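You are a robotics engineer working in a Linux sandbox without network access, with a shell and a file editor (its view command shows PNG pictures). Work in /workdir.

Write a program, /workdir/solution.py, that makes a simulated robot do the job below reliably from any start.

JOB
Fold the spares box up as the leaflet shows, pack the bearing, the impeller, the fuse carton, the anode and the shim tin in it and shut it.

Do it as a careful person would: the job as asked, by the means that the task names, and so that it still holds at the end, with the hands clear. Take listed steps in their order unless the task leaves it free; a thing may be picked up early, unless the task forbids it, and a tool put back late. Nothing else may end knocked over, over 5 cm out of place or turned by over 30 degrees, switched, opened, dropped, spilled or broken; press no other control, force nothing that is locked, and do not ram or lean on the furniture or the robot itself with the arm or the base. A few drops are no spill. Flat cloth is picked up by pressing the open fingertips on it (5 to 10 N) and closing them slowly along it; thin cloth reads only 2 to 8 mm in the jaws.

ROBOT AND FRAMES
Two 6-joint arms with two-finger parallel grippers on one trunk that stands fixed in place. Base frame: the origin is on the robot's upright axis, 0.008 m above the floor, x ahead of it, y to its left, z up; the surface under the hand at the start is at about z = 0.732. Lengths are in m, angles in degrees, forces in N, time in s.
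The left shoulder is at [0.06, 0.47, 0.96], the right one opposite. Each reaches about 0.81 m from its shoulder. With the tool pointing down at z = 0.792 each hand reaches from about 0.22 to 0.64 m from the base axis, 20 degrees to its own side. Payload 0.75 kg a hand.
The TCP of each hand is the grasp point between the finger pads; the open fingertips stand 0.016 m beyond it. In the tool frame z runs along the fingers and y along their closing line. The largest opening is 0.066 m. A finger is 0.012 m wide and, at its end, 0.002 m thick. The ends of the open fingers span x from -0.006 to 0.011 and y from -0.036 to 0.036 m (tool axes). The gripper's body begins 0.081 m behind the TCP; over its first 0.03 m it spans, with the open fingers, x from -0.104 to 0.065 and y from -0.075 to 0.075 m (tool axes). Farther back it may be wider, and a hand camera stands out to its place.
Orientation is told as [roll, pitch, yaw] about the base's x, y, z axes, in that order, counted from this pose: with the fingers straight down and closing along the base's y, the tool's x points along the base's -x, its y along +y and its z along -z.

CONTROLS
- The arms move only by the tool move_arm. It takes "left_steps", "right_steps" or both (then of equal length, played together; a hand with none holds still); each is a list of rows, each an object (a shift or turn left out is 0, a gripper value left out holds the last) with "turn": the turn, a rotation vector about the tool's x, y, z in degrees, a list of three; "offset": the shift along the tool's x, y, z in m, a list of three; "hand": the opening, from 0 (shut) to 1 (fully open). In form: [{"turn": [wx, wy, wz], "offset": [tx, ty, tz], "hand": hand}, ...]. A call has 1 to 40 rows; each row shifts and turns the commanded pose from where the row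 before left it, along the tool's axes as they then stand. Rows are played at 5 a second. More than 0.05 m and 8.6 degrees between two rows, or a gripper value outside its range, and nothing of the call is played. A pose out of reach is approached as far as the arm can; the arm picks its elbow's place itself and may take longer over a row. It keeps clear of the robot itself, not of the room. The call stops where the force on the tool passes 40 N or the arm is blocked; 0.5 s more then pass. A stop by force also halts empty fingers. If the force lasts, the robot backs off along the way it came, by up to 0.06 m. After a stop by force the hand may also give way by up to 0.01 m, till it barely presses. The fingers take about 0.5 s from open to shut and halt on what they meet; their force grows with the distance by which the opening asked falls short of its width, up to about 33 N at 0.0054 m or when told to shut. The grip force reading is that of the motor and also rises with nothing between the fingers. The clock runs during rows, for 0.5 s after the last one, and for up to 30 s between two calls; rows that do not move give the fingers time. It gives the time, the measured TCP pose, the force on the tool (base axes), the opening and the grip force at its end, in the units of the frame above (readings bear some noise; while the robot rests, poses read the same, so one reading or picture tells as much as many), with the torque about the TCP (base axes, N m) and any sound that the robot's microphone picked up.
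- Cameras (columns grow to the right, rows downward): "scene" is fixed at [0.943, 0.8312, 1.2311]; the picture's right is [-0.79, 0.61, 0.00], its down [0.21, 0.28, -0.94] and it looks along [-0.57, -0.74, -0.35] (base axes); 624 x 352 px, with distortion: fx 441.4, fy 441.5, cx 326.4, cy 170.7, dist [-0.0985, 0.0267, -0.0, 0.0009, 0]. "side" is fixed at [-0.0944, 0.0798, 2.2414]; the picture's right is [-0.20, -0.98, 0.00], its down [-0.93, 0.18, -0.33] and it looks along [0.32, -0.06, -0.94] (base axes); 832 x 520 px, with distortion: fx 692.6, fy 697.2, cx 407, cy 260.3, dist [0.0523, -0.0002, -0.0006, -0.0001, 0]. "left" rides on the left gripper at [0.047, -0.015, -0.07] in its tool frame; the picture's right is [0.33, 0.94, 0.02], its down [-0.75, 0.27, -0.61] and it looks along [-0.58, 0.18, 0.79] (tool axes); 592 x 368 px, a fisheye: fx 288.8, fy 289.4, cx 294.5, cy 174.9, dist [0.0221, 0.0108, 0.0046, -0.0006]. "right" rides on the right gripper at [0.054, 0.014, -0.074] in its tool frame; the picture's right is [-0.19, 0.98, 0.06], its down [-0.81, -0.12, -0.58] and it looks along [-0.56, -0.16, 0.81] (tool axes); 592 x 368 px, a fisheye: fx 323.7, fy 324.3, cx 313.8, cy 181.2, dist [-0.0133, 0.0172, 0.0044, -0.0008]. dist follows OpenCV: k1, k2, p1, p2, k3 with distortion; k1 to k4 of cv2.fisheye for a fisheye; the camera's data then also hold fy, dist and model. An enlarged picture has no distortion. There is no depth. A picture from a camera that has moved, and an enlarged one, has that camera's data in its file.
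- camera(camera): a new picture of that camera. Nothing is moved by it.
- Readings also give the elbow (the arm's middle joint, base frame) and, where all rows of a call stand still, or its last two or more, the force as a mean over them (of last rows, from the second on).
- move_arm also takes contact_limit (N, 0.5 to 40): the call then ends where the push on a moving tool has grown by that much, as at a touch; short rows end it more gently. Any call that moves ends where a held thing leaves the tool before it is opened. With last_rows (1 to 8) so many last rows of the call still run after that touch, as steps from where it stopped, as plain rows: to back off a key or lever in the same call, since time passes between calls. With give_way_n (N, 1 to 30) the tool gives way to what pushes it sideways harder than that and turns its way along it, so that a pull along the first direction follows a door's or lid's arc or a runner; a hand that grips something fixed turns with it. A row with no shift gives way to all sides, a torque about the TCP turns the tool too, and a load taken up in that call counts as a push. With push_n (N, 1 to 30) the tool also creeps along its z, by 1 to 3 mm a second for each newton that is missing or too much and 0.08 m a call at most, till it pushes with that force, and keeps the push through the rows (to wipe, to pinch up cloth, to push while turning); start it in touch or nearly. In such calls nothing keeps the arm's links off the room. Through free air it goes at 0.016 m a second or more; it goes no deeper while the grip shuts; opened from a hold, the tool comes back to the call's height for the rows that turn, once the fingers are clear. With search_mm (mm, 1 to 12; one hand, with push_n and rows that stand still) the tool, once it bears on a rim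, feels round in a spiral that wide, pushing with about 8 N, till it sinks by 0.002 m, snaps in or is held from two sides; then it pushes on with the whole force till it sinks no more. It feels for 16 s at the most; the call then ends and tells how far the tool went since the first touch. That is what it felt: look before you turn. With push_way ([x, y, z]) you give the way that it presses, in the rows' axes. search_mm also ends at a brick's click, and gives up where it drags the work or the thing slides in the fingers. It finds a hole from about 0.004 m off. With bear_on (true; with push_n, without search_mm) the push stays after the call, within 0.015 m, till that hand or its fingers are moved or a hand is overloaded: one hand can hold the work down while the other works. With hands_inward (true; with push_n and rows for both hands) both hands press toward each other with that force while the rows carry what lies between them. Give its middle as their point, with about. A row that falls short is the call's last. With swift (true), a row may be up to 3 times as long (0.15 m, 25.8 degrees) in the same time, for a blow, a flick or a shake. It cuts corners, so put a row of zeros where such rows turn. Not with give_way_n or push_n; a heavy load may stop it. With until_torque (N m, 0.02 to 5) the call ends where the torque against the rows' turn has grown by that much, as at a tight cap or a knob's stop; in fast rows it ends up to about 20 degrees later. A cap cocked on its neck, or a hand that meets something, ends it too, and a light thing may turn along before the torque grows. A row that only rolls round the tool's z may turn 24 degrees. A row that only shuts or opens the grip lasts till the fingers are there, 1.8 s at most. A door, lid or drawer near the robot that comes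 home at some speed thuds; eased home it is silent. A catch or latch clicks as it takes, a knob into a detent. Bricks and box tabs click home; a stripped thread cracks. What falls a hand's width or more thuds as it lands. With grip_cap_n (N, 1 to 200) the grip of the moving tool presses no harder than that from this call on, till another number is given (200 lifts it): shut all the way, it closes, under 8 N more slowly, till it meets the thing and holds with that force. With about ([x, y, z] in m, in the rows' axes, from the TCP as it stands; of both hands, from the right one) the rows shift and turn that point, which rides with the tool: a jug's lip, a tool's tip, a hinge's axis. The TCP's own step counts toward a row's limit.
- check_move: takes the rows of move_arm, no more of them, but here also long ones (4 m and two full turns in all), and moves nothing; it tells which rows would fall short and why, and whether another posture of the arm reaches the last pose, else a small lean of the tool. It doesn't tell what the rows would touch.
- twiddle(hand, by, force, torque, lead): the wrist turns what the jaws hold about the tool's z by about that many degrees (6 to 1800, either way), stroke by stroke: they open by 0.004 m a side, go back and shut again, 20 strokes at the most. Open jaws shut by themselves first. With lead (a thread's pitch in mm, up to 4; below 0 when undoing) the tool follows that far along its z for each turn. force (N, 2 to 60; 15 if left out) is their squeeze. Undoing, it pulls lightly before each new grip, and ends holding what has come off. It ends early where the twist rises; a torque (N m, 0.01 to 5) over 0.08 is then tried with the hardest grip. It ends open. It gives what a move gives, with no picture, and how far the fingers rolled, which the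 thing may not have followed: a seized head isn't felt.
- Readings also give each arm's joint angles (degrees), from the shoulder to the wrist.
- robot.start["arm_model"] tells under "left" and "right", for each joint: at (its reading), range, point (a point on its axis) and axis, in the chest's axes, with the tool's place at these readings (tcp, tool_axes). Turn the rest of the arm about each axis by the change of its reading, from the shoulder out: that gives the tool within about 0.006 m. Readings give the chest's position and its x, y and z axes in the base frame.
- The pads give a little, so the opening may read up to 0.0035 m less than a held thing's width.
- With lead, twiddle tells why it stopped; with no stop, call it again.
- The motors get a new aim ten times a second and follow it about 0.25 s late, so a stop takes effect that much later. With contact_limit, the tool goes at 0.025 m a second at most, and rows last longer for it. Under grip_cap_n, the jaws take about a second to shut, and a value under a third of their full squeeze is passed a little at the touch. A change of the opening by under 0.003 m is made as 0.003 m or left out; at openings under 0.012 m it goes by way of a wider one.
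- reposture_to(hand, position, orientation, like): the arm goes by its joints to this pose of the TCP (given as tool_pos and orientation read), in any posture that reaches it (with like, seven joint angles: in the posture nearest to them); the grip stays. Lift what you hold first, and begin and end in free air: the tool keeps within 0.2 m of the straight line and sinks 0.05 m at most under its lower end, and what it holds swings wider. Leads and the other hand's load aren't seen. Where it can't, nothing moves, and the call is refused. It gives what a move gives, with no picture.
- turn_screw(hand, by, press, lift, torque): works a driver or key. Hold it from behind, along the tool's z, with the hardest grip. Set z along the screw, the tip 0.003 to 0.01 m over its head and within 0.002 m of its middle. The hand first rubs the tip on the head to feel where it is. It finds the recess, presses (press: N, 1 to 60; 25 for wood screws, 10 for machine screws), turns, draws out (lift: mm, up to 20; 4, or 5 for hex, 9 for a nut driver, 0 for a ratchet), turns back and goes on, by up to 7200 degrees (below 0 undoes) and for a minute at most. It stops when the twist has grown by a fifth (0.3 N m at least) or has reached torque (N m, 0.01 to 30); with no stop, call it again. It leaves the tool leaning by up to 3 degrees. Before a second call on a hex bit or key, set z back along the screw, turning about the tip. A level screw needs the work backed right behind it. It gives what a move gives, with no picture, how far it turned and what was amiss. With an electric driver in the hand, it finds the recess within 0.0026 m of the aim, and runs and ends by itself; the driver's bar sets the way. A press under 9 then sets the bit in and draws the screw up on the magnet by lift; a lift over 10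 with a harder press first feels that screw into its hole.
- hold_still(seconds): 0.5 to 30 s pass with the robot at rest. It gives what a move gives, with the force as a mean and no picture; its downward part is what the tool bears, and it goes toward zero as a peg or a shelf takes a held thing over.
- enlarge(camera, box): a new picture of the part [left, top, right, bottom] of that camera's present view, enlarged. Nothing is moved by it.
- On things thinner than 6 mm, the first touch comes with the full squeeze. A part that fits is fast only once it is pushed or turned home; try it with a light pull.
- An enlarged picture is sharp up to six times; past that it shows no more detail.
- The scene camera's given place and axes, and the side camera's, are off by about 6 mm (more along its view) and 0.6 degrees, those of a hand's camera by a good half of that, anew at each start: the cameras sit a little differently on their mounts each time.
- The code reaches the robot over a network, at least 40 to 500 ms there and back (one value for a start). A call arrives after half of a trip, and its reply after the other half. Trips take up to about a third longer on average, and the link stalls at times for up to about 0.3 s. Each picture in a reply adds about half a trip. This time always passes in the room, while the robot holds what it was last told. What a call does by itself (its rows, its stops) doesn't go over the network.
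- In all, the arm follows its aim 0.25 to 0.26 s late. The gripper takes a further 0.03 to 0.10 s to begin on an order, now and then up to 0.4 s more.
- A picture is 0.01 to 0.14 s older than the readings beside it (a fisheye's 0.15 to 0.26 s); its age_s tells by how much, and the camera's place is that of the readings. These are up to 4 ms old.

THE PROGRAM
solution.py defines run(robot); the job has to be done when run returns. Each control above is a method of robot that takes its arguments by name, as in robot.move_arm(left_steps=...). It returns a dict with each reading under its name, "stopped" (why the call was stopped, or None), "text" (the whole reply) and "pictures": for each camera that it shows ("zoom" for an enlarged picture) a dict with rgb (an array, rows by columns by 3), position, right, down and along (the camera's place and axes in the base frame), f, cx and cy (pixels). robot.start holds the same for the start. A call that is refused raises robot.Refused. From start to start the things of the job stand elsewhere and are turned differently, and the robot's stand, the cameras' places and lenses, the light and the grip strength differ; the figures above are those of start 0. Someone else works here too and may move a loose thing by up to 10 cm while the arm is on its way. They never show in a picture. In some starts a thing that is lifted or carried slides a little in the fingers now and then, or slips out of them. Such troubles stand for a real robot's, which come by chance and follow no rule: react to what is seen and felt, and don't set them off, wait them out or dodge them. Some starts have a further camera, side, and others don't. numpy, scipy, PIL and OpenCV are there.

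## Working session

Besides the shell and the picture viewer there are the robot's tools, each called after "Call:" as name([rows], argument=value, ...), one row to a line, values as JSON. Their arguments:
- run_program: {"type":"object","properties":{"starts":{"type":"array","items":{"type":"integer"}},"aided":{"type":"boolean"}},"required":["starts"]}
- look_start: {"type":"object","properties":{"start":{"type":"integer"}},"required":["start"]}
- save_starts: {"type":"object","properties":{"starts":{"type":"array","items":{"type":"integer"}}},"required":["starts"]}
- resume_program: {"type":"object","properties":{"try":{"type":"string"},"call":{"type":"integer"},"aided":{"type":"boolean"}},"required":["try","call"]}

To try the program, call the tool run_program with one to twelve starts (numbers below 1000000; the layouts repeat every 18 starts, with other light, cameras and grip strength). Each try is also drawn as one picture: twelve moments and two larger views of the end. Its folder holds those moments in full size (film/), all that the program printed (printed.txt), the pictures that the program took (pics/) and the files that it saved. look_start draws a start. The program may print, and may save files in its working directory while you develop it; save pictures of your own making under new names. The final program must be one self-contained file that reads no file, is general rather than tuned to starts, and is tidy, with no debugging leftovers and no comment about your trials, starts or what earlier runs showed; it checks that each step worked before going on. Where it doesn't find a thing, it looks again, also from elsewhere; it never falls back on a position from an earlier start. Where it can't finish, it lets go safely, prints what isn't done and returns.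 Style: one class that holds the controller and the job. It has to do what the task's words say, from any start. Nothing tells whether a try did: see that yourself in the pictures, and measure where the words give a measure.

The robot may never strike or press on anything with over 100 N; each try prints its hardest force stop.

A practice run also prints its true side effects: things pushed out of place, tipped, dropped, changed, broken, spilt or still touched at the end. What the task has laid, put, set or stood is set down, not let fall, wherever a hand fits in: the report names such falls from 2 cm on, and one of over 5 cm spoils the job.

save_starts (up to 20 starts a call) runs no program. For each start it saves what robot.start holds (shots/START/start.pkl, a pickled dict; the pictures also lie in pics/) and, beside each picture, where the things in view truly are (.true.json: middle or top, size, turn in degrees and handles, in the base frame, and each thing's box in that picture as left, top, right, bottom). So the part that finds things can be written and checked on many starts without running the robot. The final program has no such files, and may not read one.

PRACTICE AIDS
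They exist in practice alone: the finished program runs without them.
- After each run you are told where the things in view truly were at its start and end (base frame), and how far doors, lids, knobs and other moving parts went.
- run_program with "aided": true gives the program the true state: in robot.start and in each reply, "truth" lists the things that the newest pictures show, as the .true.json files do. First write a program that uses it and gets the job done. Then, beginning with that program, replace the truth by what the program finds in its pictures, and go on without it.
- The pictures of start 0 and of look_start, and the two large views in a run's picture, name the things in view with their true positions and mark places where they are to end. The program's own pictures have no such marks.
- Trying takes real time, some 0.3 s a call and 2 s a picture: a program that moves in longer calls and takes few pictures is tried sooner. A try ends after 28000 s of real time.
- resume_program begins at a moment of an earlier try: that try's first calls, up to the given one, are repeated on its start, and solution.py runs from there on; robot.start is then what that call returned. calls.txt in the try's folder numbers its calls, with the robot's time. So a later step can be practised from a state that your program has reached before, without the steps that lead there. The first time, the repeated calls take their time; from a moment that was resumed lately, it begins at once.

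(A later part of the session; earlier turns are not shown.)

```bash
cd /workdir && cat src/e_job.py | sed -n 1,360p
```

```text
    # ------------------------------------------------------------ placing the box

    def gaps(self, boxes, points=None):
        """Distance of points, or else of the loose spares' middles, from the footprint of the box at these places."""
        if points is None:
            points = np.reshape([place[:3, 3] for place in self.spares.values()], (-1, 3))
        outline = np.vstack(prisms(np.eye(4), self.angles))[:, :2]
        return beyond(apply(inv(boxes), points)[..., :2], outline.min(0) + 15, outline.max(0) - 15) - 15

    def passing_gaps(self, boxes, points=None):
        """The least such distance while the box is on its way to these places."""
        move = inv(self.box) @ boxes
        stages = [self.box @ at(share * move[..., 0, 3], share * move[..., 1, 3]) @ rz(share * yaw(move))
                  for share in (.25, .5, .75, 1)]
        return self.gaps(self.off_leaflet(np.array(stages)), points).min(0)

    def overlaps(self, boxes):
        """How deeply the box would run into each spare on its way to these places."""
        return np.maximum(np.minimum(self.gaps(self.box), 20) - self.passing_gaps(boxes), 0)

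    def off_leaflet(self, boxes):
        """These places of the box, drawn back by as much as it would touch the leaflet."""
        x, y, z = np.moveaxis(apply(inv(self.leaflet) @ boxes, stretches(np.eye(4), self.angles)[::5, 0]), -1, 0)
        into = (x + 7 - z * sin(LEAFLET_LEAN) / cos(LEAFLET_LEAN)) * (np.abs(y) < LEAFLET_SIZE[0] / 2 + 12)
        return self.leaflet @ at(-into.max(-1).clip(0)) @ inv(self.leaflet) @ boxes

    def route(self, move):
        """Stages of a move of the box that pass the leaflet."""
        stages = np.array([from_vector(share * to_vector(move)) for share in np.linspace(.1, 1, 10)])
        return inv(self.box) @ self.off_leaflet(self.box @ stages)

    def stroke_costs(self, boxes, stage):
        """How badly the strokes of a stage lack room with the box at each place."""
        merits = np.array([np.max([self.merits(hand, paths[:, ::1 + paths.shape[1] // 19], boxes, opening).max(-1)
                                   for hand, paths in choices.items()], 0) for opening, choices in STAGES[stage]])
        return (np.maximum(10 - merits, 0) ** 2 + 6 * np.maximum(-merits, 0) ** 2).sum(0)

    def place_costs(self, boxes, stage, gap):
        """How badly the strokes and the box itself lack room with the box at each place."""
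        points = apply(boxes, stretches(np.eye(4), self.angles)[::7, 0])
        margin = np.minimum(beyond(points, PLATE[0] + (0, 0, 765), PLATE[1]), points[..., 0] - 105)
        x, y, _ = np.moveaxis(apply(inv(self.leaflet) @ boxes, PIECES[0][1]), -1, 0)
        overhang = np.maximum(self.table[0, 0] + 15 - x, y + 65 - self.table[1, 1]).max(-1)  # the lid weighs on the left
        return (self.stroke_costs(boxes, stage) + .2 * norm(to_vector(inv(self.box) @ boxes))
                + 3 * np.maximum(8 - margin.min(-1), 0) ** 2
                + (.2 * np.maximum(gap - self.gaps(boxes), 0) ** 2 + 2 * self.overlaps(boxes) ** 2).sum(-1)
                + np.maximum(overhang, 0) ** 2)

    def best_place(self, stage, gap):
        """The best place for the box at this stage, with an eye on the next ones, and its cost; None if it may stay."""
        boxes, totals = self.box[None], np.array([np.inf])
        here = self.place_costs(self.box, stage, gap)
        for spread in (1.2, .8, .6, .4, .25, .15, .1) if here > 110 else ():
            x, y, angle = self.random.normal(0, spread * np.array([[35], [70], [14 * (self.angles["far side"] > 50)]]), (3, 80))
            more = self.off_leaflet(at(x, y) @ self.random.choice(boxes[totals.argsort()[:5]], 80) @ rz(angle))
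            ahead = sum(25 * np.log1p(self.stroke_costs(more, later) / 100)
                        for later in list(STAGES)[list(STAGES).index(stage) + 1:][:3])
            boxes, totals = np.r_[boxes, more], np.r_[totals, self.place_costs(more, stage, gap) + ahead]
        there = self.place_costs(boxes[totals.argmin()], stage, gap)
        return (boxes[totals.argmin()], there) if there < .8 * here - 80 else (None, here)

    def set_aside(self, name, box):
        """Move a spare to where the box does not meet it on its way to that place."""
        spots = self.leaflet @ at(*np.mgrid[-320:220:20, -460:560:20].reshape(2, -1), -1.5)
        places = spots[:, :3, 3]
        others = [norm(places - place[:3, 3]) - 15 for other, place in self.spares.items() if other != name]
        room = np.min([self.gaps(self.box, places), self.passing_gaps(box, places), self.scene_distance(places), *others], 0)
        reach = norm((places - SHOULDER[LEFT if self.spares[name][1, 3] > 0 else RIGHT])[:, :2])
        merits = (np.interp(room, [-200, 60, 150], [-200, 60, 90])
                  - np.interp(reach, [200, 290, 470, 620, 680], [99, 0, 0, 25, 99])
                  - 999 * (~self.on_top(places, 55) | (places[:, 0] < 250)))
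        self.transfer(name, inv(self.box) @ spots[np.argsort(-merits)[:3]])

    def make_room(self, stage, gap=35):
        """Shift the box to where the strokes of a stage can be made, `gap` from the spares, or move those out of its way."""
        moved = []
        for _ in range(4):
            box, cost = self.best_place(stage, gap)
            if cost > 500 and stage != "lid" and not moved:
                spares, self.spares = self.spares, {}
                goal, goal_cost = self.best_place(stage, gap)
                self.spares, goal = spares, self.box if goal is None else goal
                if goal_cost < cost - 350:
                    self.let_go()
                    moved = list(compress(spares, (self.gaps(goal) < 55) | (self.overlaps(goal) > 0)))
                    for name in moved:
                        self.set_aside(name, goal)
                    continue
            if box is None:
                return
            (self.carry if self.angles["far side"] > 50 else self.drag)(inv(self.box) @ box)

    def begin(self, panel, *others):
        """Make room for folding a panel; from then on it may move, and these others with it."""
        self.make_room(panel)
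        self.loose = [panel, *others]

    def fetch_blank(self):
        """Find the blank; one that lies far to a side is drawn within easy reach of both arms and surveyed again."""
        self.survey()
        if abs(self.box[1, 3] + 60) > 260:
            self.make_room("far side")
            self.survey()

    def drag(self, move):
        """Slide the flat blank under two fingertips, set ahead of its middle so that it does not turn."""
        self.let_go()
        way = unit(move[:3, 3])
        paths = at(*45 * way) @ holding((0,), (55,), (0, -15, 15, -30, 30), (-90, 90))
        hand, path = self.choose_hand(np.concatenate([paths, at(*9 * way) @ move @ paths[:, -1:]], 1))
        self.hold(hand, path[None, :-1], 10)
        self.go(hand, at(*9 * way) @ self.route(move) @ self.aimed(hand), step=6)
        self.box = self.box @ move
        self.rise(hand, 75)
        self.look(hand)

    def carry(self, move):
        """Lift the box a little by its front wall, or by a side before that is made, and take it as far as one grip allows."""
        self.let_go()
        if self.angles["inner wall"] > 80:
            hands, grips, lift = [RIGHT], wall_grip(), at(z=12)
        else:
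            raised = [g for g in SIDES if self.angles[SIDES[g] + " side"] > 50]
            hands, grips, lift = HANDS, side_grip((20, -20, 35, -35), (45, 0), raised), at(z=7)
        for move in self.route(move)[[9, 6, 4]]:
            paths = np.concatenate([grips, move @ grips[:, -1:]], 1)
            if max(self.merits(hand, paths, self.box, 30).max() for hand in hands) > -3:
                break
        if self.angles["inner wall"] > 80:
            hand, on = RIGHT, self.take_wall(move)
        else:
            hand, (above, near, on, _) = self.choose_hand(paths)
            self.travel(hand, above)
            self.go(hand, [near, on])
            self.take_sheet(hand)
        self.park(OTHER[hand])
        self.go(hand, [lift @ on, *(lift @ self.route(move) @ on), move @ on], step=8)
        self.box = self.box @ move
        self.grip(hand, 50)
        self.rise(hand, 75)
        self.look(hand)

    def hold(self, hand, paths, force=22):
        """Pin the box down with both open fingertips, unless that hand is doing so."""
        if self.trim[hand] and hand not in self.adrift:
            return
        self.rise(hand, 75)
        path = self.choose(hand, paths)
        self.travel(hand, path[0])
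        self.go(hand, path[1:], step=20)
        landed = self.reached(hand)
        self.press(hand, force)
        self.box = self.box @ at(*.8 * (self.reached(hand) - landed)[:2, 3])

    def take_wall(self, move=np.eye(4)):
        """The right hand grips the finished front wall so that it can make that move with it."""
        above, on, _ = self.choose(RIGHT, np.concatenate([wall_grip(), move @ wall_grip()[:, 1:]], 1), 30)
        self.travel(RIGHT, above, 30)
        self.go(RIGHT, on, step=15)
        require(5 < self.grip(RIGHT, 0) < 14, "the front wall is not in the jaws")
        return on

    def take_sheet(self, hand=LEFT):
        require(.8 < self.grip(hand, 0) < 6, "the card is not in the jaws")

    def feel_height(self, hand, path, expected):
        """Come down by the first three poses till the fingertips touch; gives the others, shifted by what was felt."""
        self.go(hand, path[1:3], step=15)
        self.press(hand, 7)
        self.set_press(hand, 0)
        return at(z=np.clip(self.reached(hand)[2, 3] - expected, -5, 5)) @ path[3:]

    # ------------------------------------------------------------ folding

    def load_offset(self, hand, panel, force):
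        """How far toward a panel's edge, from the middle between the fingertips, the hand bears on what is under it."""
        along = (self.box @ CREASE[panel])[:3, 1]
        return -1000 * along @ self.reply[hand + "_wrist_torque"] / force

    def lift_edge(self, hand, panel, upright, limits):
        """One straddle; first the hand rolls a step toward its inner fingertip for each limit that the load lies beyond."""
        poses, openings = straddle_stroke(panel, upright, -3.8)
        self.travel(hand, poses[0])
        self.go(hand, poses[1:3], step=15)
        self.press(hand, 26)
        for roll, limit in zip((-3.1, -2.4, -1.7), limits):
            if self.load_offset(hand, panel, 26) < limit:
                break
            poses, openings = straddle_stroke(panel, upright, roll)
            self.go(hand, poses[2])
        self.go(hand, poses[3], openings[3], grip_cap_n=12)
        caught = self.grip(hand, openings[3], 12) > 55
        if caught:
            self.go(hand, poses[4:-5], openings[4:-5])
        self.set_press(hand, 4)
        self.grip(hand, self.opening(hand) + 6, 12)
        if caught:
            self.go(hand, poses[-5:], openings[-5:])
        self.rise(hand, 75, JAWS)

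    def prise(self, panel, least):
        """Lift a flat panel far enough that its edge stays off the top."""
        self.let_go()
        for limits in 2 * [(0, 18), (0, 0), (0,), (0, 18, 18)]:
            if self.angles[panel] > least:
                return
            hand, path = self.choose_hand(straddle(panel))
            try:
                self.lift_edge(hand, panel, path[0], limits)
            except RuntimeError as trouble:
                self.report("lift the " + panel, trouble)
                self.let_go()
            self.look(hand, {panel: 14})
        require(self.angles[panel] > least, f"the {panel} does not come off the top")

    def fold_side(self, g):
        side = SIDES[g] + " side"
        if self.angles[side] > 68:
            return
        self.begin(side, SIDES[g] + " front ear", SIDES[g] + " back ear")
        self.prise(side, 7)
        sweeps = {hand: side_sweep(g, end, self.angles[side]) for hand, end in ENDS.items()}
        hand = max(ENDS, key=lambda each: self.merits(each, sweeps[each], self.box).max())
        self.hold(OTHER[hand], side_pin(g, -ENDS[hand]))
        path = self.choose(hand, sweeps[hand])
        self.travel(hand, path[0])
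        path = self.feel_height(hand, path, 0)
        self.go(hand, path[:-6], step=8, grip_cap_n=200)
        with suppress(RuntimeError):  # the ears may stop the last of the stroke
            self.go(hand, path[-6:-4], step=5)
            self.call("hold_still", seconds=1)
        self.go(hand, path[-4:])
        self.let_go()
        self.look(hand, {side: 75, SIDES[g] + " front ear": -8, SIDES[g] + " back ear": -8})
        require(self.angles[side] > 66, f"the {side} has not stayed up")

    def fold_ear(self, g, hand):
        side, ear, end = SIDES[g] + " side", SIDES[g] + (" back ear" if hand == LEFT else " front ear"), ENDS[hand]
        self.begin(ear, side)
        self.hold(OTHER[hand], PINS[OTHER[hand]])
        if self.angles[ear] < 55:
            path = self.choose(hand, ear_sweep(g, end, self.angles[ear]))
            self.travel(hand, path[0])
            self.go(hand, path[1:])
            self.angles[ear] = 65
        path, openings = self.choose(hand, ear_pinch(g, end, self.angles[side]), 45), EAR_PINCH[:, 3]
        self.travel(hand, path[0], openings[0])
        self.go(hand, path[1:], openings[1:], step=15, grip_cap_n=200)
        doubled = 4.5 < self.grip(hand, 0) < 11
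        self.grip(hand, 14)
        self.go(hand, [*path[-2:1:-1], at(0, -20 * end) @ path[0]], [*openings[-2:1:-1], openings[0]], step=15)
        self.look(hand, {ear: 92, side: self.angles[side]})
        require(doubled, f"the {ear} was not pressed flat")

    def raise_front_wall(self):
        if self.angles["front wall"] > 28:
            return
        self.begin("front wall", "wall top")
        self.prise("wall top", 9)
        self.hold(LEFT, PINS[LEFT])
        path = self.choose(RIGHT, wall_lift(), 40)
        self.travel(RIGHT, path[0], 40)
        self.go(RIGHT, self.feel_height(RIGHT, path, 0), step=9, grip_cap_n=200)
        self.let_go()
        self.angles["wall top"] = max(self.angles["wall top"], 17)
        self.look(RIGHT, {"front wall": 40})
        require(self.angles["front wall"] > 28, "the front wall has not stayed up")

    def roll_front_wall(self):
        self.begin("inner wall", "front wall", "wall top", "far side", "near side")
        path = self.choose(LEFT, side_grip())
        self.travel(LEFT, path[0])
        self.go(LEFT, path[1:])
        self.take_sheet()
        self.press(LEFT, 9)
        path = self.choose(RIGHT, roll_over(self.angles["front wall"], self.angles["wall top"] + self.angles["inner wall"]))
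        openings = ROLL_OVER[:, 6] - ROLL_OVER[:, 7]
        self.travel(RIGHT, path[0])
        for rows, force in ((slice(1, 7), 200), (slice(7, 11), 12), (slice(11, 17), 200)):
            self.go(RIGHT, path[rows], openings[rows], step=6, grip_cap_n=force)
        latched = any(self.latch_tabs(path[17:], openings[17:]) for _ in range(7))
        self.angles.update({"front wall": 52, "wall top": 57, "inner wall": 44})
        self.go(RIGHT, path[15], JAWS, grip_cap_n=200)
        self.let_go()
        require(latched, "the inner wall has not stayed down")
        self.angles.update(FRONT_FOLDED)
        self.look(RIGHT, {})

    def latch_tabs(self, path, openings):
        """Pinch the double wall and rock it; tells whether it then stays shut."""
        for rows in (slice(0, 2), slice(2, 3), slice(3, None)):
            self.go(RIGHT, path[rows], openings[rows], step=6, grip_cap_n=200)
        require(self.grip(RIGHT, 0) > 6.3, "the inner wall has not come along")
        self.rock_wall(path[-1])
        return 6 < self.grip(RIGHT, 0, 5) < 13

    def rock_wall(self, on):
        """Rock the double wall in a light grip, so that the tabs drop into their slots."""
        self.grip(RIGHT, 0, 7)
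        self.go(RIGHT, at(0, -78, 10) @ rx([-7, 5, -7, 0]) @ at(0, 78, -14) @ on)
        self.grip(RIGHT, 30)

    def seat_tabs(self):
        self.let_go()
        self.hold(RIGHT, at(z=49) @ holding((0,), (-75,), (0, -12), (-90, 90)), 28)
        height = self.reached(RIGHT)[2, 3]
        self.rise(RIGHT, 110)
        self.look(RIGHT, {})
        require(41 < height < 55, "the front wall was not pressed home")

    def lock_front_wall(self):
        if not self.clicked or self.angles["inner wall"] < 80:
            self.roll_front_wall()
        for _ in range(3):
            self.seat_tabs()
            if self.clicked:
                return
            self.rock_wall(self.take_wall())
        raise RuntimeError("the tabs have not clicked home")

    def raise_back_wall(self):
        if self.angles["back wall"] > 20:
            return
        self.begin("back wall", "lid", "flap")
        self.let_go()
        path = self.choose(LEFT, lid_lift(), 30)
        self.travel(LEFT, path[0])
        on = self.take_wall(tipped(20))
        self.go(RIGHT, tipped(20) @ on)
        try:
            self.go(LEFT, path[1:3], step=20)
            self.take_sheet()
            self.go(RIGHT, tipped(8) @ on)
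            self.go(LEFT, path[3])
        finally:
            self.go(RIGHT, on)
        self.grip(RIGHT, 30)
        self.hold(RIGHT, holding((0,), (35,), (-25, -35), (-90, -70)), 25)
        self.go(LEFT, path[4:9], step=20)
        try:
            self.go(LEFT, path[9], step=20, contact_limit=18)
        except RuntimeError:  # the ears have stopped the wall early, which also ends the other hand's press
            self.press(RIGHT, 25)
        self.go(LEFT, path[10:-1], step=20)
        self.grip(LEFT, 40)
        self.go(LEFT, path[-1], step=20)
        self.rise(RIGHT, 75)
        self.look(LEFT, {"back wall": 34, "lid": 0, "flap": -9})
        require(self.angles["back wall"] > 20, "the back wall has not stayed up")

    def open_lid(self):
        return lid_frame(self.angles["back wall"], self.angles["lid"])

    def look_at_lid(self, expected):
        self.look(LEFT, {**expected, **{name: self.angles[name] for name in ("back wall", "lid")}})

    def fold_wing(self, g):
        wing = SIDES[g] + " wing"
        self.begin(wing, "back wall", "lid")
        if self.angles[wing] < 25:
```

```bash
cd /workdir && sed -n 360,680p src/e_job.py
```

```text
        if self.angles[wing] < 25:
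            self.hold(RIGHT, BACK_PIN, 27)
            path = self.choose(LEFT, wing_lift(g, self.open_lid(), self.angles[wing]), 20)
            self.travel(LEFT, path[0], 45)
            self.go(LEFT, path[1], step=20)
            self.take_sheet()
            self.go(LEFT, path[2:-1])
            self.grip(LEFT, 22)
            self.go(LEFT, path[-1], step=20)
            self.look_at_lid({wing: 40})
        self.hold(RIGHT, BACK_PIN, 27)
        path, openings = self.choose(LEFT, wing_pinch(g, self.open_lid()), 30), WING_PINCH[:, 3]
        self.travel(LEFT, path[0], openings[0])
        self.go(LEFT, path[1], step=20)
        self.go(LEFT, path[2:], openings[2:], step=6, grip_cap_n=200)
        doubled = self.grip(LEFT, 0) > 3.2
        self.grip(LEFT, 16)
        self.go(LEFT, at(*21 * self.open_lid()[:3, 2]) @ path[-1], [JAWS], step=5)
        self.go(LEFT, path[0] @ inv(path[1]) @ self.aimed(LEFT), step=20)
        self.look_at_lid({wing: 94})
        require(doubled and self.angles[wing] > 86, f"the {wing} has not stayed in")

    def fold_flap(self):
        self.begin("flap", "back wall", "lid")
        self.hold(RIGHT, BACK_PIN, 27)
        path = self.choose(LEFT, flap_fold(self.angles["back wall"], self.angles["lid"], self.angles["flap"]), 20)
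        self.travel(LEFT, path[0], 45)
        self.go(LEFT, path[1], step=20)
        self.take_sheet()
        self.go(LEFT, path[2:-1])
        self.grip(LEFT, 26)
        self.go(LEFT, path[-1], step=20)
        self.rise(RIGHT, 75)
        self.look_at_lid({"flap": 53})
        require(self.angles["flap"] > 38, "the flap has not stayed in")

    # ------------------------------------------------------------ packing and shutting

    def lid_gap(self, reach):
        """How clear a spare with these extents keeps of the wings, the back ears and the flap of the shut box."""
        far, near = (89 + 41 * cos(np.clip(self.angles[name + " wing"], 92, 104)) for name in SIDES.values())
        return ((far, 76, near, 67) - reach[..., ::len(COMPASS) // 4]).min(-1)

    def bars_lid(self, name):
        return self.shapes[name].height > HEADROOM or self.lid_gap(extents(self.shapes[name], self.packed[name])) < 0

    def lays(self, shape, targets):
        """The ways to lay a spare at these places, shifted clear of walls and packed spares, with their gaps and shifts."""
        shifts = np.mgrid[-15:16:3, -15:16:3].reshape(2, -1)
        laid = at(*shifts)[:, None] @ (targets[:, None] @ COMPASS).reshape(-1, 4, 4)
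        reach, distances = extents(shape, laid), norm(shifts.T)
        gaps = np.where(in_box(laid), self.lid_gap(reach), 99)
        for name, place in self.packed.items():
            gaps = np.minimum(gaps, -(reach + np.roll(extents(self.shapes[name], place), len(COMPASS) // 2)).min(-1))
        best = (gaps.clip(max=8.5) - .15 * distances[:, None]).argmax(0), np.arange(gaps.shape[1])
        return laid[best], gaps[best], distances[best[0]]

    def gape(self, place, span):
        """How wide the jaws open to take a spare; less so in the box, where the walls are near."""
        return min(span + (14 if in_box(inv(self.box) @ place) else 26), JAWS)

    def plan_transfer(self, name, targets):
        """The merit, hand, width, grasp and last pose with which a spare is best taken to one of these places."""
        (length, width, height, period, _), place = self.shapes[name], self.spares.pop(name)
        above, plans = at(z=np.array([8, 60])), []
        for hand, pitch, span in product(HANDS, PITCHES, {length} if height > HEADROOM else {width, length}):
            squares = range(90 * (span > width), 360, period)
            headings, skews, rolls = np.array(list(product(squares, (0, 8, -8, 16, -16), (0, 8, -8, 16, -16)))).T
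            starts = inv(self.box) @ place @ grasp(headings + skews, pitch, rolls)
            if self.joint_room(hand, self.postures(hand, self.box @ starts)).max() < -60 and plans:
                continue
            rooms = self.margins(hand, above @ starts[:, None], self.box, self.gape(place, span), off_box=True)
            tips = [in_box(starts @ at(0, g * (span / 2 + 3))) for g in SIDES]
            rooms = np.interp(rooms, [-500, 2, 12, 25], [-1500, 2, 12, 12.2]) - 50 * (tips[0] != tips[1])
            rooms -= .6 * np.abs(rolls) + .6 * np.abs(skews) * (period > 20)
            nearest_first = np.argsort(norm((self.box @ targets)[:, :3, 3] - SHOULDER[hand]))
            laid, gaps, shifts = self.lays(self.shapes[name], targets[nearest_first])
            ends = laid @ grasp(squares[0], pitch)
            fits = np.minimum(self.margins(hand, above @ ends[:, None], self.box, span + 6, off_box=True), gaps - 2)
            fits = np.interp(fits, [-500, -2, 5, 25], [-1500, -3, 7.5, 8])
            fits -= 4.5 * (np.arange(len(ends)) // len(COMPASS)) + .3 * shifts
            merit = rooms.max() + fits.max() - abs(pitch) / 8 - 12 * (span > width)
            plans.append((merit, hand, span, starts[rooms.argmax()], ends[fits.argmax()]))
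        self.spares[name] = place
        return max(plans, key=lambda plan: plan[0])

    def lookout(self, hand, start):
        """A pose short of a grasp, tilted if need be, from which the camera looks down on the spare."""
        poses = at(z=12) @ start @ ry([0, 14, -14]) @ at(z=70)
        heights = (poses @ self.lenses[hand]["seat"])[:, 2, 3]
        merits = np.minimum(self.merits(hand, poses[:, None], self.box, off_box=True), (heights - 100) / 3)
        return poses[merits.clip(max=0).argmax()]

    def follow(self, picture, name, start):
        """The grasp corrected by what a picture shows of the spare, or None if that is no longer there."""
        place, shape = self.spares.pop(name), self.shapes[name]
        if not self.spot([picture], name, place) or self.shapes[name][:3] != shape[:3]:
            return None
        if shape.height > LYING and is_near(self.spares[name][:3, 3], place):  # a tall shape is better measured from afar
            self.spares[name] = place
        shift, own = inv(place) @ self.spares[name], inv(self.box) @ place
        angle = ((yaw(shift) + shape.period / 2) % shape.period - shape.period / 2) * (shape.period > 20)
        if norm(shift[:3, 3]) > 10 or abs(angle) > 10:
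            return None
        if self.camera(picture)[2, 3] - self.box[2, 3] < 80:  # too flat a view to measure by
            return start
        return own @ at(*shift[:3, 3]) @ rz(angle) @ inv(own) @ start

    def approach(self, name, targets):
        """Bring the open jaws just over a spare, following it if it is moved meanwhile; gives the plan that then holds."""
        place, missed = self.box, []
        for _ in range(5):
            require(name in self.spares or self.seek([name], place), f"the {name} is not to be seen")
            _, hand, span, start, end = self.plan_transfer(name, targets)
            self.park(OTHER[hand])
            self.travel(hand, self.lookout(hand, start))
            place, picture = self.spares[name], self.label(self.snap(hand))
            for other, known in self.spares.items():
                if other != name and norm((known - place)[:2, 3]) < 180:
                    self.spot([picture], other, known)
            start = self.follow(picture, name, start)
            if start is not None:
                place = self.spares[name]
                self.go(hand, at(z=self.shapes[name].height + 6) @ start, self.gape(place, span), step=20, grip_cap_n=200)
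                closer = self.follow(self.label(self.snap(hand)), name, start)
                if closer is not None:
                    return hand, span, closer, end
                if any(norm((place - earlier)[:2, 3]) < 6 for earlier in missed):
                    return hand, span, start, end  # it has not moved; the hand's shadow hides it
                missed.append(place)
            self.rise(hand, 75)
        raise RuntimeError(f"the {name} does not stay in sight")

    def leaning(self, hand, name, start):
        """A grasp tilted about the closing line, in the nearest place that has room for that."""
        shifts = np.mgrid[-150:151:15, -150:151:15].reshape(2, -1)
        ends = (at(*shifts, 2)[:, None] @ start @ at(z=7) @ ry([-45, 45]) @ at(z=-7)).reshape(-1, 4, 4)
        middles = (self.box @ ends)[:, :3, 3]
        room = np.min([box_distance(ends[:, :3, 3], self.angles, PIECES[1:]), self.scene_distance(middles),
                       self.spare_distance(middles, name), 50 * self.on_top(middles, 50)], 0) - 38
        room = np.minimum(room, self.margins(hand, at(z=np.array([0, 72])) @ ends[:, None], self.box, off_box=True))
        return ends[(room - norm((ends - start)[:, :3, 3]) / 20).argmax()]

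    def pick_and_place(self, hand, name, span, start, end):
        start = at(*(self.aimed(hand) - self.reached(hand))[:2, 3]) @ start
        self.spares.pop(name, None)
        try:
            self.go(hand, start)
            self.go(hand, at(z=np.clip((start - self.reached(hand))[2, 3], -8, 0)) @ start)
            width = self.grip(hand, 0, SQUEEZE[name])
            require(span - 16 < width < span + 9, f"the {name} is not in the jaws")
            self.load = name
            self.go(hand, at(z=32) @ start)
            self.travel(hand, at(z=72) @ end, None)
            self.go(hand, [at(z=12) @ end, at(z=-2) @ end])
            require(self.opening(hand) > width - 12, f"the {name} has slipped out")
        except RuntimeError:
            self.upset.add(name)
            self.let_go()
            self.seek([name], self.box @ self.aimed(hand))
            raise
        self.load, self.spares[name] = None, at(*(self.box @ end @ at(z=7))[:2, 3], self.box[2, 3])
        self.grip(hand, self.opening(hand) + 9)
        self.go(hand, [end @ at(z=12), at(z=65) @ end], step=20)

    def transfer(self, name, targets):
        """Take a spare to one of these places of the box frame; gives the hand that did it."""
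        hand, span, start, end = self.approach(name, targets)
        if self.shapes[name].height > HEADROOM:  # it has landed on its edge; set down leaning, it sinks onto its face
            start = at(z=self.shapes[name].height / 2 - 12) @ start
            self.spares.pop(name, None)
            self.pick_and_place(hand, name, span, start, self.leaning(hand, name, start))
            self.shapes[name] = SPARES[name][0]
            hand, span, start, end = self.approach(name, targets)
            require(self.shapes[name].height <= HEADROOM, f"the {name} still stands on its edge")
        self.pick_and_place(hand, name, span, start, end)
        return hand

    def stow(self, name):
        """Lay a spare in a free place of the box; gives the hand that did it."""
        taken = [norm((SLOTS - place)[:, :2, 3]).argmin() for place in self.packed.values()]
        count = len(SLOTS) - (SPARES[name][0].length > 54)  # the last one, in the middle, is tight for a long spare
        targets = SLOTS[[slot for slot in range(count) if slot not in taken] or [-1]]
        if name in self.spares and self.plan_transfer(name, targets)[0] < -10:
            self.set_aside(name, self.box)  # no grasp that reaches it where it lies has room in the box
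        return self.transfer(name, targets)

    def take_stock(self, hand, name):
        """See that a spare is in the box, and note how everything in there now lies."""
        pictures = self.look(hand)
        require(self.spot(pictures, name, self.spares[name]) or self.seek([name], self.box), f"the {name} is not to be seen")
        for other, place in self.packed.items():
            self.spot(pictures, other, self.box @ place)
        for each, place in list(self.spares.items()):
            self.packed.pop(each, None)
            if in_box(inv(self.box) @ place):
                self.packed[each] = inv(self.box) @ self.spares.pop(each)
        require(name in self.packed, f"the {name} is not in the box")

    def pack(self, name):
        """Pack a spare, and lay anew any that would keep the lid from going down."""
        self.let_go()
        for each in SPARES:
            if each in self.spares and in_box(inv(self.box) @ self.spares[each]):  # left there by a move that broke off
                self.take_stock(RIGHT, each)
        if not self.packed or self.gaps(self.box).min(initial=99) < 45:
            self.make_room("lid", gap=75)
        for each in [name, *list(SPARES)[:list(SPARES).index(name) + 1]]:
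            if each in self.packed and self.bars_lid(each):
                self.spares[each] = self.box @ self.packed.pop(each)
            if each not in self.packed:
                self.take_stock(self.stow(each), each)

    def shut(self):
        if self.angles["back wall"] + self.angles["lid"] < 168:
            self.begin("lid", "back wall", "flap")
            self.seat_tabs()  # carrying the box by its front wall draws them up a little
            self.tip_lid()
            self.tuck_flap()
        above, on = self.choose(RIGHT, LID_PAT)
        self.travel(RIGHT, above)
        self.go(RIGHT, on)
        self.rise(RIGHT, 110)
        self.look(RIGHT, SHUT)
        require(self.angles["back wall"] + self.angles["lid"] > 177.5, "the lid has not stayed down")

    def tip_lid(self):
        """The left hand brings the lid over the box and stays there, while the right one keeps the box from sliding."""
        push, back = self.choose(LEFT, lid_push(), 30), self.choose(RIGHT, BACKSTOP)
        self.travel(RIGHT, back[0])
        self.go(RIGHT, back[1])
        self.travel(LEFT, push[0], 0)
        self.angles.update(AJAR)
        self.go(LEFT, push[1:], np.interp(LID_PUSH[1:, 0], [30, 70], [0, JAWS]), grip_cap_n=200)
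        self.go(RIGHT, back[0], step=20)

    def tuck_flap(self):
        tuck, openings = flap_tuck()
        self.busy, self.angles["back wall"] = LEFT, 90
        try:
            self.look(RIGHT, {"flap": self.angles["flap"], "lid": 58})
            require(self.angles["back wall"] + self.angles["lid"] > 130, "the lid has not come over")
            tuck = self.choose(RIGHT, tuck, 45)
            self.travel(RIGHT, tuck[0], openings[0])
            self.go(RIGHT, tuck[1:6], openings[1:6], step=5, grip_cap_n=200)
            self.go(LEFT, at(0, 4) @ self.aimed(LEFT))  # the back wall leans back, so the flap clears the front one
            self.go(RIGHT, tuck[6:], openings[6:], step=5)
        finally:
            self.busy = None
            self.angles.update(AJAR)
            self.go(LEFT, at(0, [20, 110], [40, 70]) @ self.aimed(LEFT))
        self.rise(RIGHT, 110)
        self.look(RIGHT, SHUT)
        require(self.angles["back wall"] + self.angles["lid"] > 168, "the flap has not gone in")

    # ------------------------------------------------------------ the job

    def let_go(self):
        """Set down a spare that is held, open both hands and take them out of the box."""
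        self.busy, load, self.load = None, self.load, None
        for hand in HANDS:
            self.set_press(hand, 0)
            squeezing = self.reply[hand + "_grip_force"] > 2
            if load and squeezing and 15 < self.opening(hand) < 60:
                with suppress(RuntimeError):
                    self.go(hand, at(z=5 - self.aimed(hand)[2, 3]) @ self.aimed(hand), contact_limit=18)
            if load or squeezing or self.opening(hand) < 22:
                self.grip(hand, self.opening(hand) + 24)
            self.rise(hand, 75)

    def steps(self):
        """What is to be done, and how."""
        def both(task, step, *hand):
            return [(task.format(name), step, g, *hand) for g, name in SIDES.items()]

        return [("find the blank", self.fetch_blank),
                *both("fold up the {} side", self.fold_side),
                *both("fold in the {} front ear", self.fold_ear, RIGHT),
                ("raise the front wall", self.raise_front_wall),
                ("roll the front wall over and lock its tabs", self.lock_front_wall),
                *both("fold in the {} back ear", self.fold_ear, LEFT),
                ("raise the back wall", self.raise_back_wall),
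                *both("fold in the {} wing", self.fold_wing),
                ("fold in the flap", self.fold_flap),
                *[("pack the " + name, self.pack, name) for name in SPARES],
                ("shut the lid", self.shut)]

    def attempt(self, task, step, *arguments):
        """Try a step a few times, looking at the box anew after each failure."""
        for retry in range(5):
            try:
                if retry:
                    self.let_go()
                if retry and self.surveyed:
                    self.look(LEFT if "lid" in self.loose else RIGHT)
                self.loose = []
                step(*arguments)
                return True
            except (RuntimeError, self.robot.Refused) as trouble:
                self.report(task, trouble)
        return False

    def report(self, task, trouble):
        print(f"A try to {task} failed: {trouble}")

    def work(self):
        steps = self.steps()
        while steps and self.attempt(*steps[0]):
            steps.pop(0)
        self.attempt("let go", self.let_go)
        for hand in RIGHT, LEFT:
            self.attempt(f"park the {hand} hand", self.park, hand)
        print("Not done: " + "; ".join(step[0] for step in steps) if steps else "The box is packed and shut.")


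def run(robot):
    SparesBox(robot).work()
```

```bash
cd /workdir && cat dev/replay.py && time python3 /tmp/t1.py
```

```text
"""offline replay of the surveys of an unaided run from its saved pictures (needs shots/START/start.pkl)"""
import sys; sys.path.insert(0,'/workdir/dev')
from wrap import *
import glob,os,json
class R(SparesBox):
    def __init__(s,run,k):
        st=pickle.load(open(f'/workdir/shots/{k}/start.pkl','rb'))
        super().__init__(type('Rb',(),dict(start=st,Refused=KeyError)))
        d=f'/workdir/keep/{run:03d}_start{k}'; d=d if os.path.exists(d) else d.replace('keep','runs'); s.kinds=[l.split()[-1] for l in open(d+'/calls.txt')]
        calls=[i+1 for i,x in enumerate(s.kinds) if x=='camera']
        fs=sorted((f for f in glob.glob(d+'/pics/*.png') if not os.path.basename(f).startswith('000')),key=lambda f:int(os.path.basename(f).split('_')[0]))
        s.files=dict(zip(calls,fs)); s.n=0; s.pics=[]
        s.scouts=[i+1 for i in range(len(s.kinds)-3) if s.kinds[i:i+2]==['reposture_to']*2 and ''.join(x[0] for x in s.kinds[i+2:i+8])=='mcmcmc']
        s.seats={h:inv(SparesBox.read_pose(s,h))@s.given(st['pictures'][h]) for h in HANDS}
    def given(s,p):
        u,_,v=np.linalg.svd(np.column_stack([p['right'],p['down'],p['along']])); g=at(*1000*np.array(p['position'])); g[:3,:3]=u@v; return g
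    def pic(s,n):
        f=s.files[n]; h=f[:-4].split('_')[-1]; p=json.load(open(f[:-4]+'.json')); p['dist']=np.array(p['dist']); p['rgb']=np.array(Image.open(f).convert('RGB'))
        p.update(hand=h,q=joints(h,s.given(p)@inv(s.seats[h])),opening=66,seat=s.seats[h],n=n); return p
    def snap(s,h):
        s.n=min(n for n,f in s.files.items() if n>s.n and h in os.path.basename(f)); s.pics.append(s.pic(s.n)); return s.pics[-1]
    def anchor(s,h,q): s.aim[h]=s.sent[h]=q; s.adrift.discard(h)
    def travel(s,h,pose,o=None): s.aim[h]=s.postures(h,s.box@pose)
    def seek(s,*a): return True
    def find_furniture(s,P):
        try: super().find_furniture(P)
        finally: print(' FURN',None if s.leaflet is None else (s.leaflet[:2,3],round(yaw(s.leaflet))),None if s.table is None else s.table.ravel())
    def calibrate(s,P,t=()):
        r=super().calibrate(P,t); print(' CAL',[p['n'] for p in P],[sum(p['hand']==h for p in P) for h in HANDS],round(r,2),s.box[:3,3],round(yaw(s.box),1)); return r
if __name__=='__main__':
    s=R(int(sys.argv[1]),int(sys.argv[2]))
    for s.n in s.scouts:
        print('scout',s.n)
        try: s.survey()
        except RuntimeError as e: print(' FAIL',e)
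        print(' ',s.zero,s.colours)
    pickle.dump({k:v for k,v in s.__dict__.items() if k!='robot'},open(f'/tmp/R{sys.argv[2]}.pkl','wb'))
0.9362880886426593 [ 355.5 -116.   741.4] 14.662150890382668
188 [ 499.8 -693.5  739.9] 119.99999999999999
q [ 37.7   8.  103.8  12.9  56.7 -91.6] [ 373.4 -182.4  929.6]
16.13450521889213 right 30 [-31.8  60.8  51.1  11.1  89.3  26. ]
lookout [-33.1  63.5  30.8  11.1 106.9  28.1] [ 512.6 -715.7  821.4]
joint(0, 1)=2 anode(1, 0)=2 | 
scene [247. 256. 264. 273. 283. 293. 304. 315. 327. 339. 317. 296. 276. 256. 237. 219. 201. 184. 167. 152. 137. 123. 110.  99.  88.  78.  69.  55.  39.  24.  10.  -1. -12. -23. -36. -29.  -1.   1.  -4.
  -2.  18.  23.  23.]
room [ 76.  72.  69.  65.  61.  58.  54.  50.  47.  43.  42.  41.  40.  38.  37.  36.  35.  34.  33.  32.  30.  29.  28.  27.  26.  25.  24.  22.  21.  20.  10.  -1. -12. -23. -36. -29.  -1.   1.  -4.
  -2.   7.   2.   2.]
real	0m27.458s
user	0m15.027s
sys	0m0.618s
```

```bash
cd /workdir && cat dev/ed.py && grep -n "HOME\|^def " src/a_head.py | head -80
```

```text
"""tiny editing helpers"""
import re
def sub(f,a,b):
    f='/workdir/src/'+f+'.py'; s=open(f).read(); assert s.count(a)==1,(s.count(a),a); open(f,'w').write(s.replace(a,b))
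def meth(f,name,new):
    """replace a method (or top-level function) by name"""
    f='/workdir/src/'+f+'.py'; s=open(f).read(); m=re.search(r'^( *)def '+name+r'\(.*?(?=^ {0,4}(?:def |@|class |# ---|[A-Z_]+ = )|\Z)' if '    def '+name+'(' in s else r'^()def '+name+r'\(.*?(?=^\S|\Z)',s,re.S|re.M)
    open(f,'w').write(s[:m.start()]+(new.strip('\n')+('\n\n' if m.group(1) else '\n\n\n') if new else '')+s[m.end():])
23:def require(condition, complaint):
30:def sin(a):
34:def cos(a):
38:def atan2(y, x):
42:def norm(v):
46:def unit(v):
50:def at(x=0, y=0, z=0):
57:def turn(axis, angle):
66:def rx(angle):
70:def ry(angle):
74:def rz(angle):
78:def inv(frame):
82:def apply(frame, points):
87:def from_vector(v):
93:def to_vector(frame):
98:def yaw(frame):
102:def tool(x, y, z, lean_x=0, lean_y=0, heading=0, finger=0):
107:def beyond(points, low, high):
126:HOME = {LEFT: at(300, 400, 1010), RIGHT: at(300, -400, 1010)}
139:def links(hand, q):
147:def forward(hand, q):
151:def joints(hand, pose):
166:def lag(hand, q, way):
179:def balls(hand, q, opening, loaded=False):
193:def mirrored(half):
197:def blank_panels():
236:def panel_frames(angles):
246:def prisms(frame, angles):
251:def rim(corners):
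264:def stretches(frame, angles, which=slice(None)):
268:def box_distance(points, angles, pieces=PIECES):
277:def project(picture, points):
285:def sample(picture, image, points):
291:def rays(picture, pixels):
299:def outside(sights, solids):
316:def trace(picture, mask, signal):
327:def match_edges(picture, view, angles, gate):
344:def along(edges, ends, f):
351:def fit_outline(pictures, model, spread, gates=(30, 12, 4, 2)):
372:def on_plane(camera, sights, height):
378:def grow(mask, size):
382:def shrink(mask, size):
```

```bash
cd /workdir && cat src/c_see.py
```

```text
    # ------------------------------------------------------------ seeing

    def snap(self, hand):
        """A picture of the hand's camera, with what is needed to place it."""
        picture = dict(self.call("camera", camera=hand)["pictures"][hand])
        u, _, v = np.linalg.svd(np.column_stack([picture["right"], picture["down"], picture["along"]]))
        given = at(*1000 * np.array(picture["position"]))
        given[:3, :3] = u @ v
        pose = self.read_pose(hand)
        picture.update(hand=hand, q=joints(hand, pose), opening=self.opening(hand), seat=inv(pose) @ given)
        return picture

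    def camera(self, picture):
        hand = picture["hand"]
        return self.stand[hand] @ forward(hand, picture["q"] + self.zero[hand]) @ picture["seat"] @ self.mount[hand]

    def fingers(self, picture):
        """Mask of the hand's own fingers."""
        mask = np.zeros(picture["rgb"].shape[:2], "u1")
        for g in SIDES:
            corners = (FINGER_HULL + [0, picture["opening"] / 2, 0]) * [1, g, 1]
            corners = np.linspace(corners[:, None], corners[None], 5).reshape(-1, 3)
            pixels = project(picture, apply(inv(picture["seat"] @ self.mount[picture["hand"]]), corners))
            cv2.fillConvexPoly(mask, cv2.convexHull(pixels.round().astype("i4")), 1)
        return grow(mask, 7)

    @staticmethod
    def tints(picture):
        """Smoothed picture, its redness (against green) and its warmth (red against blue)."""
        smooth = cv2.GaussianBlur(picture["rgb"].astype("f4"), (0, 0), .8) + 4
        return smooth, np.log(smooth[..., 0] / smooth[..., 1]), np.log(smooth[..., 0] / smooth[..., 2])

    def learn_colours(self, pictures):
        """How the top and the card look to a camera: the least and the most red of the tints that fill the work area."""
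        samples = []
        for picture in pictures:
            smooth, redness, warmth = self.tints(picture)
            rows, columns = np.nonzero(~self.fingers(picture) & (smooth.max(2) > 50))
            x, y, _ = on_plane(self.camera(picture), rays(picture, np.c_[columns, rows]), self.box[2, 3]).T
            inside = (x > 230) & (x < 500) & (np.abs(y - self.box[1, 3]) < 400)
            samples.append(np.dstack([redness, warmth])[rows, columns][inside])
        red, warm = np.vstack(samples).T
        require(len(red) > 1000, "the top is not to be seen")
        top, card = np.percentile(red, [5, 95])
        for _ in range(5):
            share = (red - top) / (card - top)
            top, card = np.median(red[share < .2]), np.median(red[share > .8])
        self.colours[pictures[0]["hand"]] = top, card, np.median(warm[share > .8])

    def label(self, picture):
        """Add masks of card and top to a picture, and two sets of edges: those of the box and of its dark, steep panels."""
        smooth, redness, warmth = self.tints(picture)
        top_red, card_red, card_warmth = self.colours[picture["hand"]]
        share, clear = (redness - top_red) / (card_red - top_red), ~self.fingers(picture)
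        card = grow(shrink(clear & (share > .6) & (warmth > .6 * card_warmth) & (smooth[..., 0] > 42), 3), 3)
        _, parts, sizes, _ = cv2.connectedComponentsWithStats(card.astype("u1"))
        card &= sizes[parts, cv2.CC_STAT_AREA] > min(3500, card.sum() / 4)
        top = clear & (share < .3) & (smooth[..., 1] > 30) & (smooth[..., 0] < 240)
        outline = trace(picture, card & ~shrink(card, 3) & grow(shrink(top, 9), 17) & shrink(clear, 9),
                        smooth[..., 0] - .7 * np.exp(top_red) * smooth[..., 1])
        if self.table is not None:
            places = apply(inv(self.leaflet), on_plane(self.camera(picture), outline[:, 0], self.box[2, 3]))
            outline = outline[(places[:, :2] > self.table[0] + (12, 30)).all(1)]
        light = cv2.medianBlur(cv2.morphologyEx(picture["rgb"][..., 1], cv2.MORPH_OPEN, np.ones((5, 5))), 5)
        steps = cv2.Canny((80 * np.log(light / 16 + 1)).astype("u1"), 25, 50, L2gradient=True) > 0
        shades = trace(picture, steps & shrink(grow(card, 5), 13), -light.astype("f4"))
        picture.update(card=card, top=top, clear=clear, edges=(outline, shades))
        return picture

    def from_above(self, picture, image, points):
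        return sample(picture, image, apply(inv(self.camera(picture)), points))

    def search(self, evidence, template, angles, cell):
        """Where a template, drawn for each angle, best matches a map of the top."""
        xs, ys = np.arange(-250, 1200, cell), np.arange(-1100, 1100, cell)
        seen = evidence(np.stack(np.broadcast_arrays(xs, ys[:, None], self.box[2, 3]), -1)).astype("f4")
        half = 390 // cell
        offsets = cell * np.arange(-half, half + 1)
        drawn = template(np.stack(np.broadcast_arrays(offsets, offsets[:, None], 0), -1)).astype("f4")
        matches = []
        for angle in angles:
            turned = cv2.warpAffine(drawn, cv2.getRotationMatrix2D((half, half), -angle, 1), drawn.shape)
            score = cv2.matchTemplate(seen, turned, cv2.TM_CCORR) / np.abs(drawn).sum()
            row, column = np.unravel_index(score.argmax(), score.shape)
            matches.append((score.max(), at(xs[column + half], ys[row + half], self.box[2, 3]) @ rz(angle)))
        return max(matches, key=lambda match: match[0])

    def search_blank(self, pictures):
        """How well the blank shows in these pictures, and its rough place."""
        def evidence(points):
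            return np.clip(sum(self.from_above(p, p["card"] * 1. - p["top"], points) for p in pictures), -1, 1)

        def template(points):
            distance = box_distance(points, {})
            return 2. * (distance < 0) - (distance < 40)

        return self.search(evidence, template, range(-60, 61, 3), 5)

    def locate_camera(self, picture, blanks):
        """Fit the camera's pose over the flat blank, which lies near one of these places; tells whether the outline matched."""
        spread = np.array([20, 20, 20, 4, 4, 4])
        fits = [(guess, *fit_outline([picture], lambda v: ([inv(guess @ from_vector(v))], {}), spread))
                for guess in inv(np.reshape(blanks, (-1, 4, 4))) @ self.camera(picture)]
        guess, x, slopes, misses = max(fits, key=lambda fit: np.sum(np.abs(fit[3]) < 1))
        doubt = 2 * inv(slopes.T @ slopes + np.diag(.1 / spread ** 2)) + np.diag([.4, .4, .4, .15, .15, .15]) ** 2
        picture.update(over_blank=guess @ from_vector(x), weight=np.linalg.cholesky(inv(doubt)).T)
        return len(misses) > 80 and np.mean(np.abs(misses) < 1) > .85

    def fingertips(self, pictures):
        """Rays to the corners of the open fingertips, which stay dark in all pictures of one camera."""
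        first = pictures[0]
        light = np.percentile([picture["rgb"].max(2) for picture in pictures], 70, axis=0)
        corners = []
        for g, corner in zip(SIDES, TIP_CORNERS):
            tip, inner = project(first, apply(inv(first["seat"]), [corner, (12, 38 * g, 5)]))
            left, top = tip.round().astype(int) - 35
            patch = light[top:top + 70, left:left + 70]
            dark = np.argwhere(patch < np.mean(np.percentile(patch, [2, 70])))[:, ::-1] + [left, top]
            corners.append(dark[np.argsort(dark @ (inner - tip))[:14]].mean(0))
        return rays(first, corners)

    def calibrate(self, pictures, tips=()):
        """Joint offsets, the places of the arms and their cameras, and that of the blank, from located pictures of it."""
        spread = np.array([1, .5, .5, 3, 2, 2, 4, 4, 4, .45, .45, .45, 3, 3, 2, .4, .4, .1])
        height = self.box[2, 3]

        def misses(x):
            self.box = at(*x[:3]) @ rz(x[3])
            parts = [[(x[2] - height) / 10], x[4:]]
            for hand, v in zip(HANDS, x[4:].reshape(2, -1) * spread):
                self.zero[hand], self.mount[hand] = v[:6], from_vector(v[6:12])
                self.stand[hand] = at(*SHOULDER[hand]) @ from_vector(v[12:]) @ inv(at(*SHOULDER[hand]))
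            parts += [p["weight"] @ to_vector(inv(self.box @ p["over_blank"]) @ self.camera(p)) for p in pictures]
            for hand, sights in zip(HANDS, tips):
                corners = apply(inv(self.lenses[hand]["seat"] @ self.mount[hand]), TIP_CORNERS)
                parts.append((corners - sights * norm(corners)[:, None]).ravel() / .8)
            return np.concatenate(parts)

        fit = least_squares(misses, np.r_[self.box[:3, 3], yaw(self.box), np.zeros(36)], loss="soft_l1", f_scale=2,
                            x_scale=np.r_[5, 5, 5, np.ones(37)], max_nfev=30, ftol=1e-4)
        return np.median(np.abs(misses(fit.x)[37:]))

    def calibration_poses(self, hand, taken, count):
        """Views of the blank whose postures differ most from each other and from those taken."""
        random, n = self.random, 3000
        turned = tool(0, 0, 0, random.uniform(-35, 25, n), random.uniform(-15, 50, n) * (1 if hand == LEFT else -1),
                      random.uniform(-180, 180, n))
        ends = min(-220, -self.box[1, 3]), max(280, -self.box[1, 3])
        poses = at(random.uniform(-150, 150, n), random.uniform(*ends, n), random.uniform(50, 130, n)) @ turned
        corners = np.vstack(prisms(np.eye(4), {}))
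        corners = corners[(np.abs(corners[:, 0]) > 125) | (corners[:, 1] < -184) | (corners[:, 1] > 300)]
        corners = corners[apply(self.box, corners)[:, 0] > PLATE[1, 0] + 20]
        in_view = sample(taken[0], taken[0]["clear"], apply(inv(poses @ taken[0]["seat"]), corners))
        both_sides = np.minimum(in_view @ (corners[:, 0] > 0), in_view @ (corners[:, 0] < 0))
        q = self.postures(hand, self.box @ poses)
        good = (self.room(hand, q, alone=False) > 30) & ((self.box @ poses @ taken[0]["seat"])[:, 0, 3] > 220)
        require(good.any(), f"the {hand} hand cannot look at the blank")
        shown = in_view.sum(1) + 2 * np.minimum(both_sides, 8)
        good &= shown >= np.percentile(shown[good], 70)
        poses, q = poses[good], q[good] * [2.5, 2, 1.5, 1, 1, .6]
        known, picks = [p["q"] * [2.5, 2, 1.5, 1, 1, .6] for p in taken], []
        for _ in range(min(count, len(q))):
            picks.append(norm(q[:, None] - np.array(known)).min(1).argmax())
            known.append(q[picks[-1]])
        return poses[sorted(picks, key=lambda i: q[i, 5])]

    def find_leaflet(self, pictures):
        """The leaflet's foot: the front edge of the strip of the top that paper hides from every view."""
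        def evidence(points):
            papers = []
            for p in pictures:
                blue = self.tints(p)[0][..., 2]
                papers.append(p["clear"] & ~p["top"] & ~p["card"] & (blue > 1.2 * np.median(blue[p["top"]])))
            hidden = sum(self.from_above(p, paper, points) for p, paper in zip(pictures, papers))
            bare = sum(self.from_above(p, shrink(p["top"], 3), points) for p in pictures)
            return (hidden - 3 * bare) / (hidden + 3 * bare + .5)

        def template(points):
            depth, along = points[..., 0], np.abs(points[..., 1]) - LEAFLET_SIZE[0] / 2
            return np.where((depth > 0) & (along < 0), 1, -1) * (np.abs(depth) < 15) * (along < 40)

        score, foot = self.search(evidence, template, np.arange(-45, 60.), 3)
        return foot if score > .25 else None

    def find_table(self, pictures):
        """Least and greatest x and y, in the leaflet's frame, of the part of the top that has been seen."""
        grid = np.stack(np.broadcast_arrays(np.arange(-500, 200, 5), np.arange(-800, 800, 5)[:, None], 0), -1)
        votes = sum(self.from_above(p, p["top"] * 1.5 - p["clear"], apply(self.leaflet, grid)) for p in pictures)
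        return np.percentile(grid[grow(shrink(votes > 0, 9), 9)][:, :2], [.5, 99.5], axis=0)

    def find_furniture(self, pictures):
        self.leaflet = self.find_leaflet(pictures)
        require(self.leaflet is not None, "the leaflet is not to be seen")
        self.table = self.find_table(pictures)
        require(self.table[0, 1] > -700, "the wall at the end of the top is not to be seen")

    def scout(self):
        """Look over the work area and find the blank roughly; gives the pictures, and those located over the blank."""
        self.box, self.leaflet, self.table, self.spares = at(z=732), None, None, {}
        for hand in HANDS:
            self.anchor(hand, joints(hand, HOME[hand]))
        pictures, finds = [], []
        views = np.array([(420, 330, 0), (400, 110, -10), (260, 80, 0), (280, 330, -25)], float)
        if self.lenses:  # a further attempt looks from elsewhere
            views += self.random.uniform((-30, -110, -25), (0, -40, 10), (4, 3))
        for hand, g in ((LEFT, 1), (RIGHT, -1)):
            own = []
            for x, y, heading in views:
                self.travel(hand, inv(self.box) @ tool(x, g * y, 1000, 0, g * 8, g * heading))
                own.append(self.snap(hand))
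            self.learn_colours(own)
            finds.append(self.search_blank([self.label(picture) for picture in own]))
            pictures += own
            self.lenses[hand] = own[0]
        self.box = max(finds, key=lambda find: find[0])[1]
        blanks = [place @ at(0, [-45, 45, 0]) for _, place in finds if norm((place - self.box)[:3, 3]) < 100]
        return pictures, [picture for picture in pictures if self.locate_camera(picture, blanks)]

    def survey(self):
        """Find the blank, the leaflet and the spares, and calibrate both arms on the blank's outline."""
        self.surveyed = False
        pictures, located = self.scout()
        require(located, "the blank is not to be seen")
        seeing = {picture["hand"] for picture in located}
        self.calibrate(located)
        self.find_furniture([picture for picture in pictures if picture["hand"] in seeing])
        for hand in sorted(HANDS, key=lambda each: each not in seeing):
            own = []
            for pose in self.calibration_poses(hand, [p for p in pictures if p["hand"] == hand], 9):
                self.travel(hand, pose)
                own.append(self.snap(hand))
            if hand not in seeing:
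                self.learn_colours(own)
            pictures += own
            located += [picture for picture in own if self.locate_camera(self.label(picture), self.box)]
            self.park(hand)
            self.calibrate(located)
        located = [picture for picture in pictures if self.locate_camera(self.label(picture), self.box)]
        counts = [sum(picture["hand"] == hand for picture in located) for hand in HANDS]
        tips = [self.fingertips([picture for picture in pictures if picture["hand"] == hand]) for hand in HANDS]
        require(min(counts) > 3 and self.calibrate(located, tips) < 1.5, "the blank's outline does not match")
        self.find_furniture(pictures)
        self.seek(SPARES, self.box, pictures[:8])
        self.surveyed = True
```

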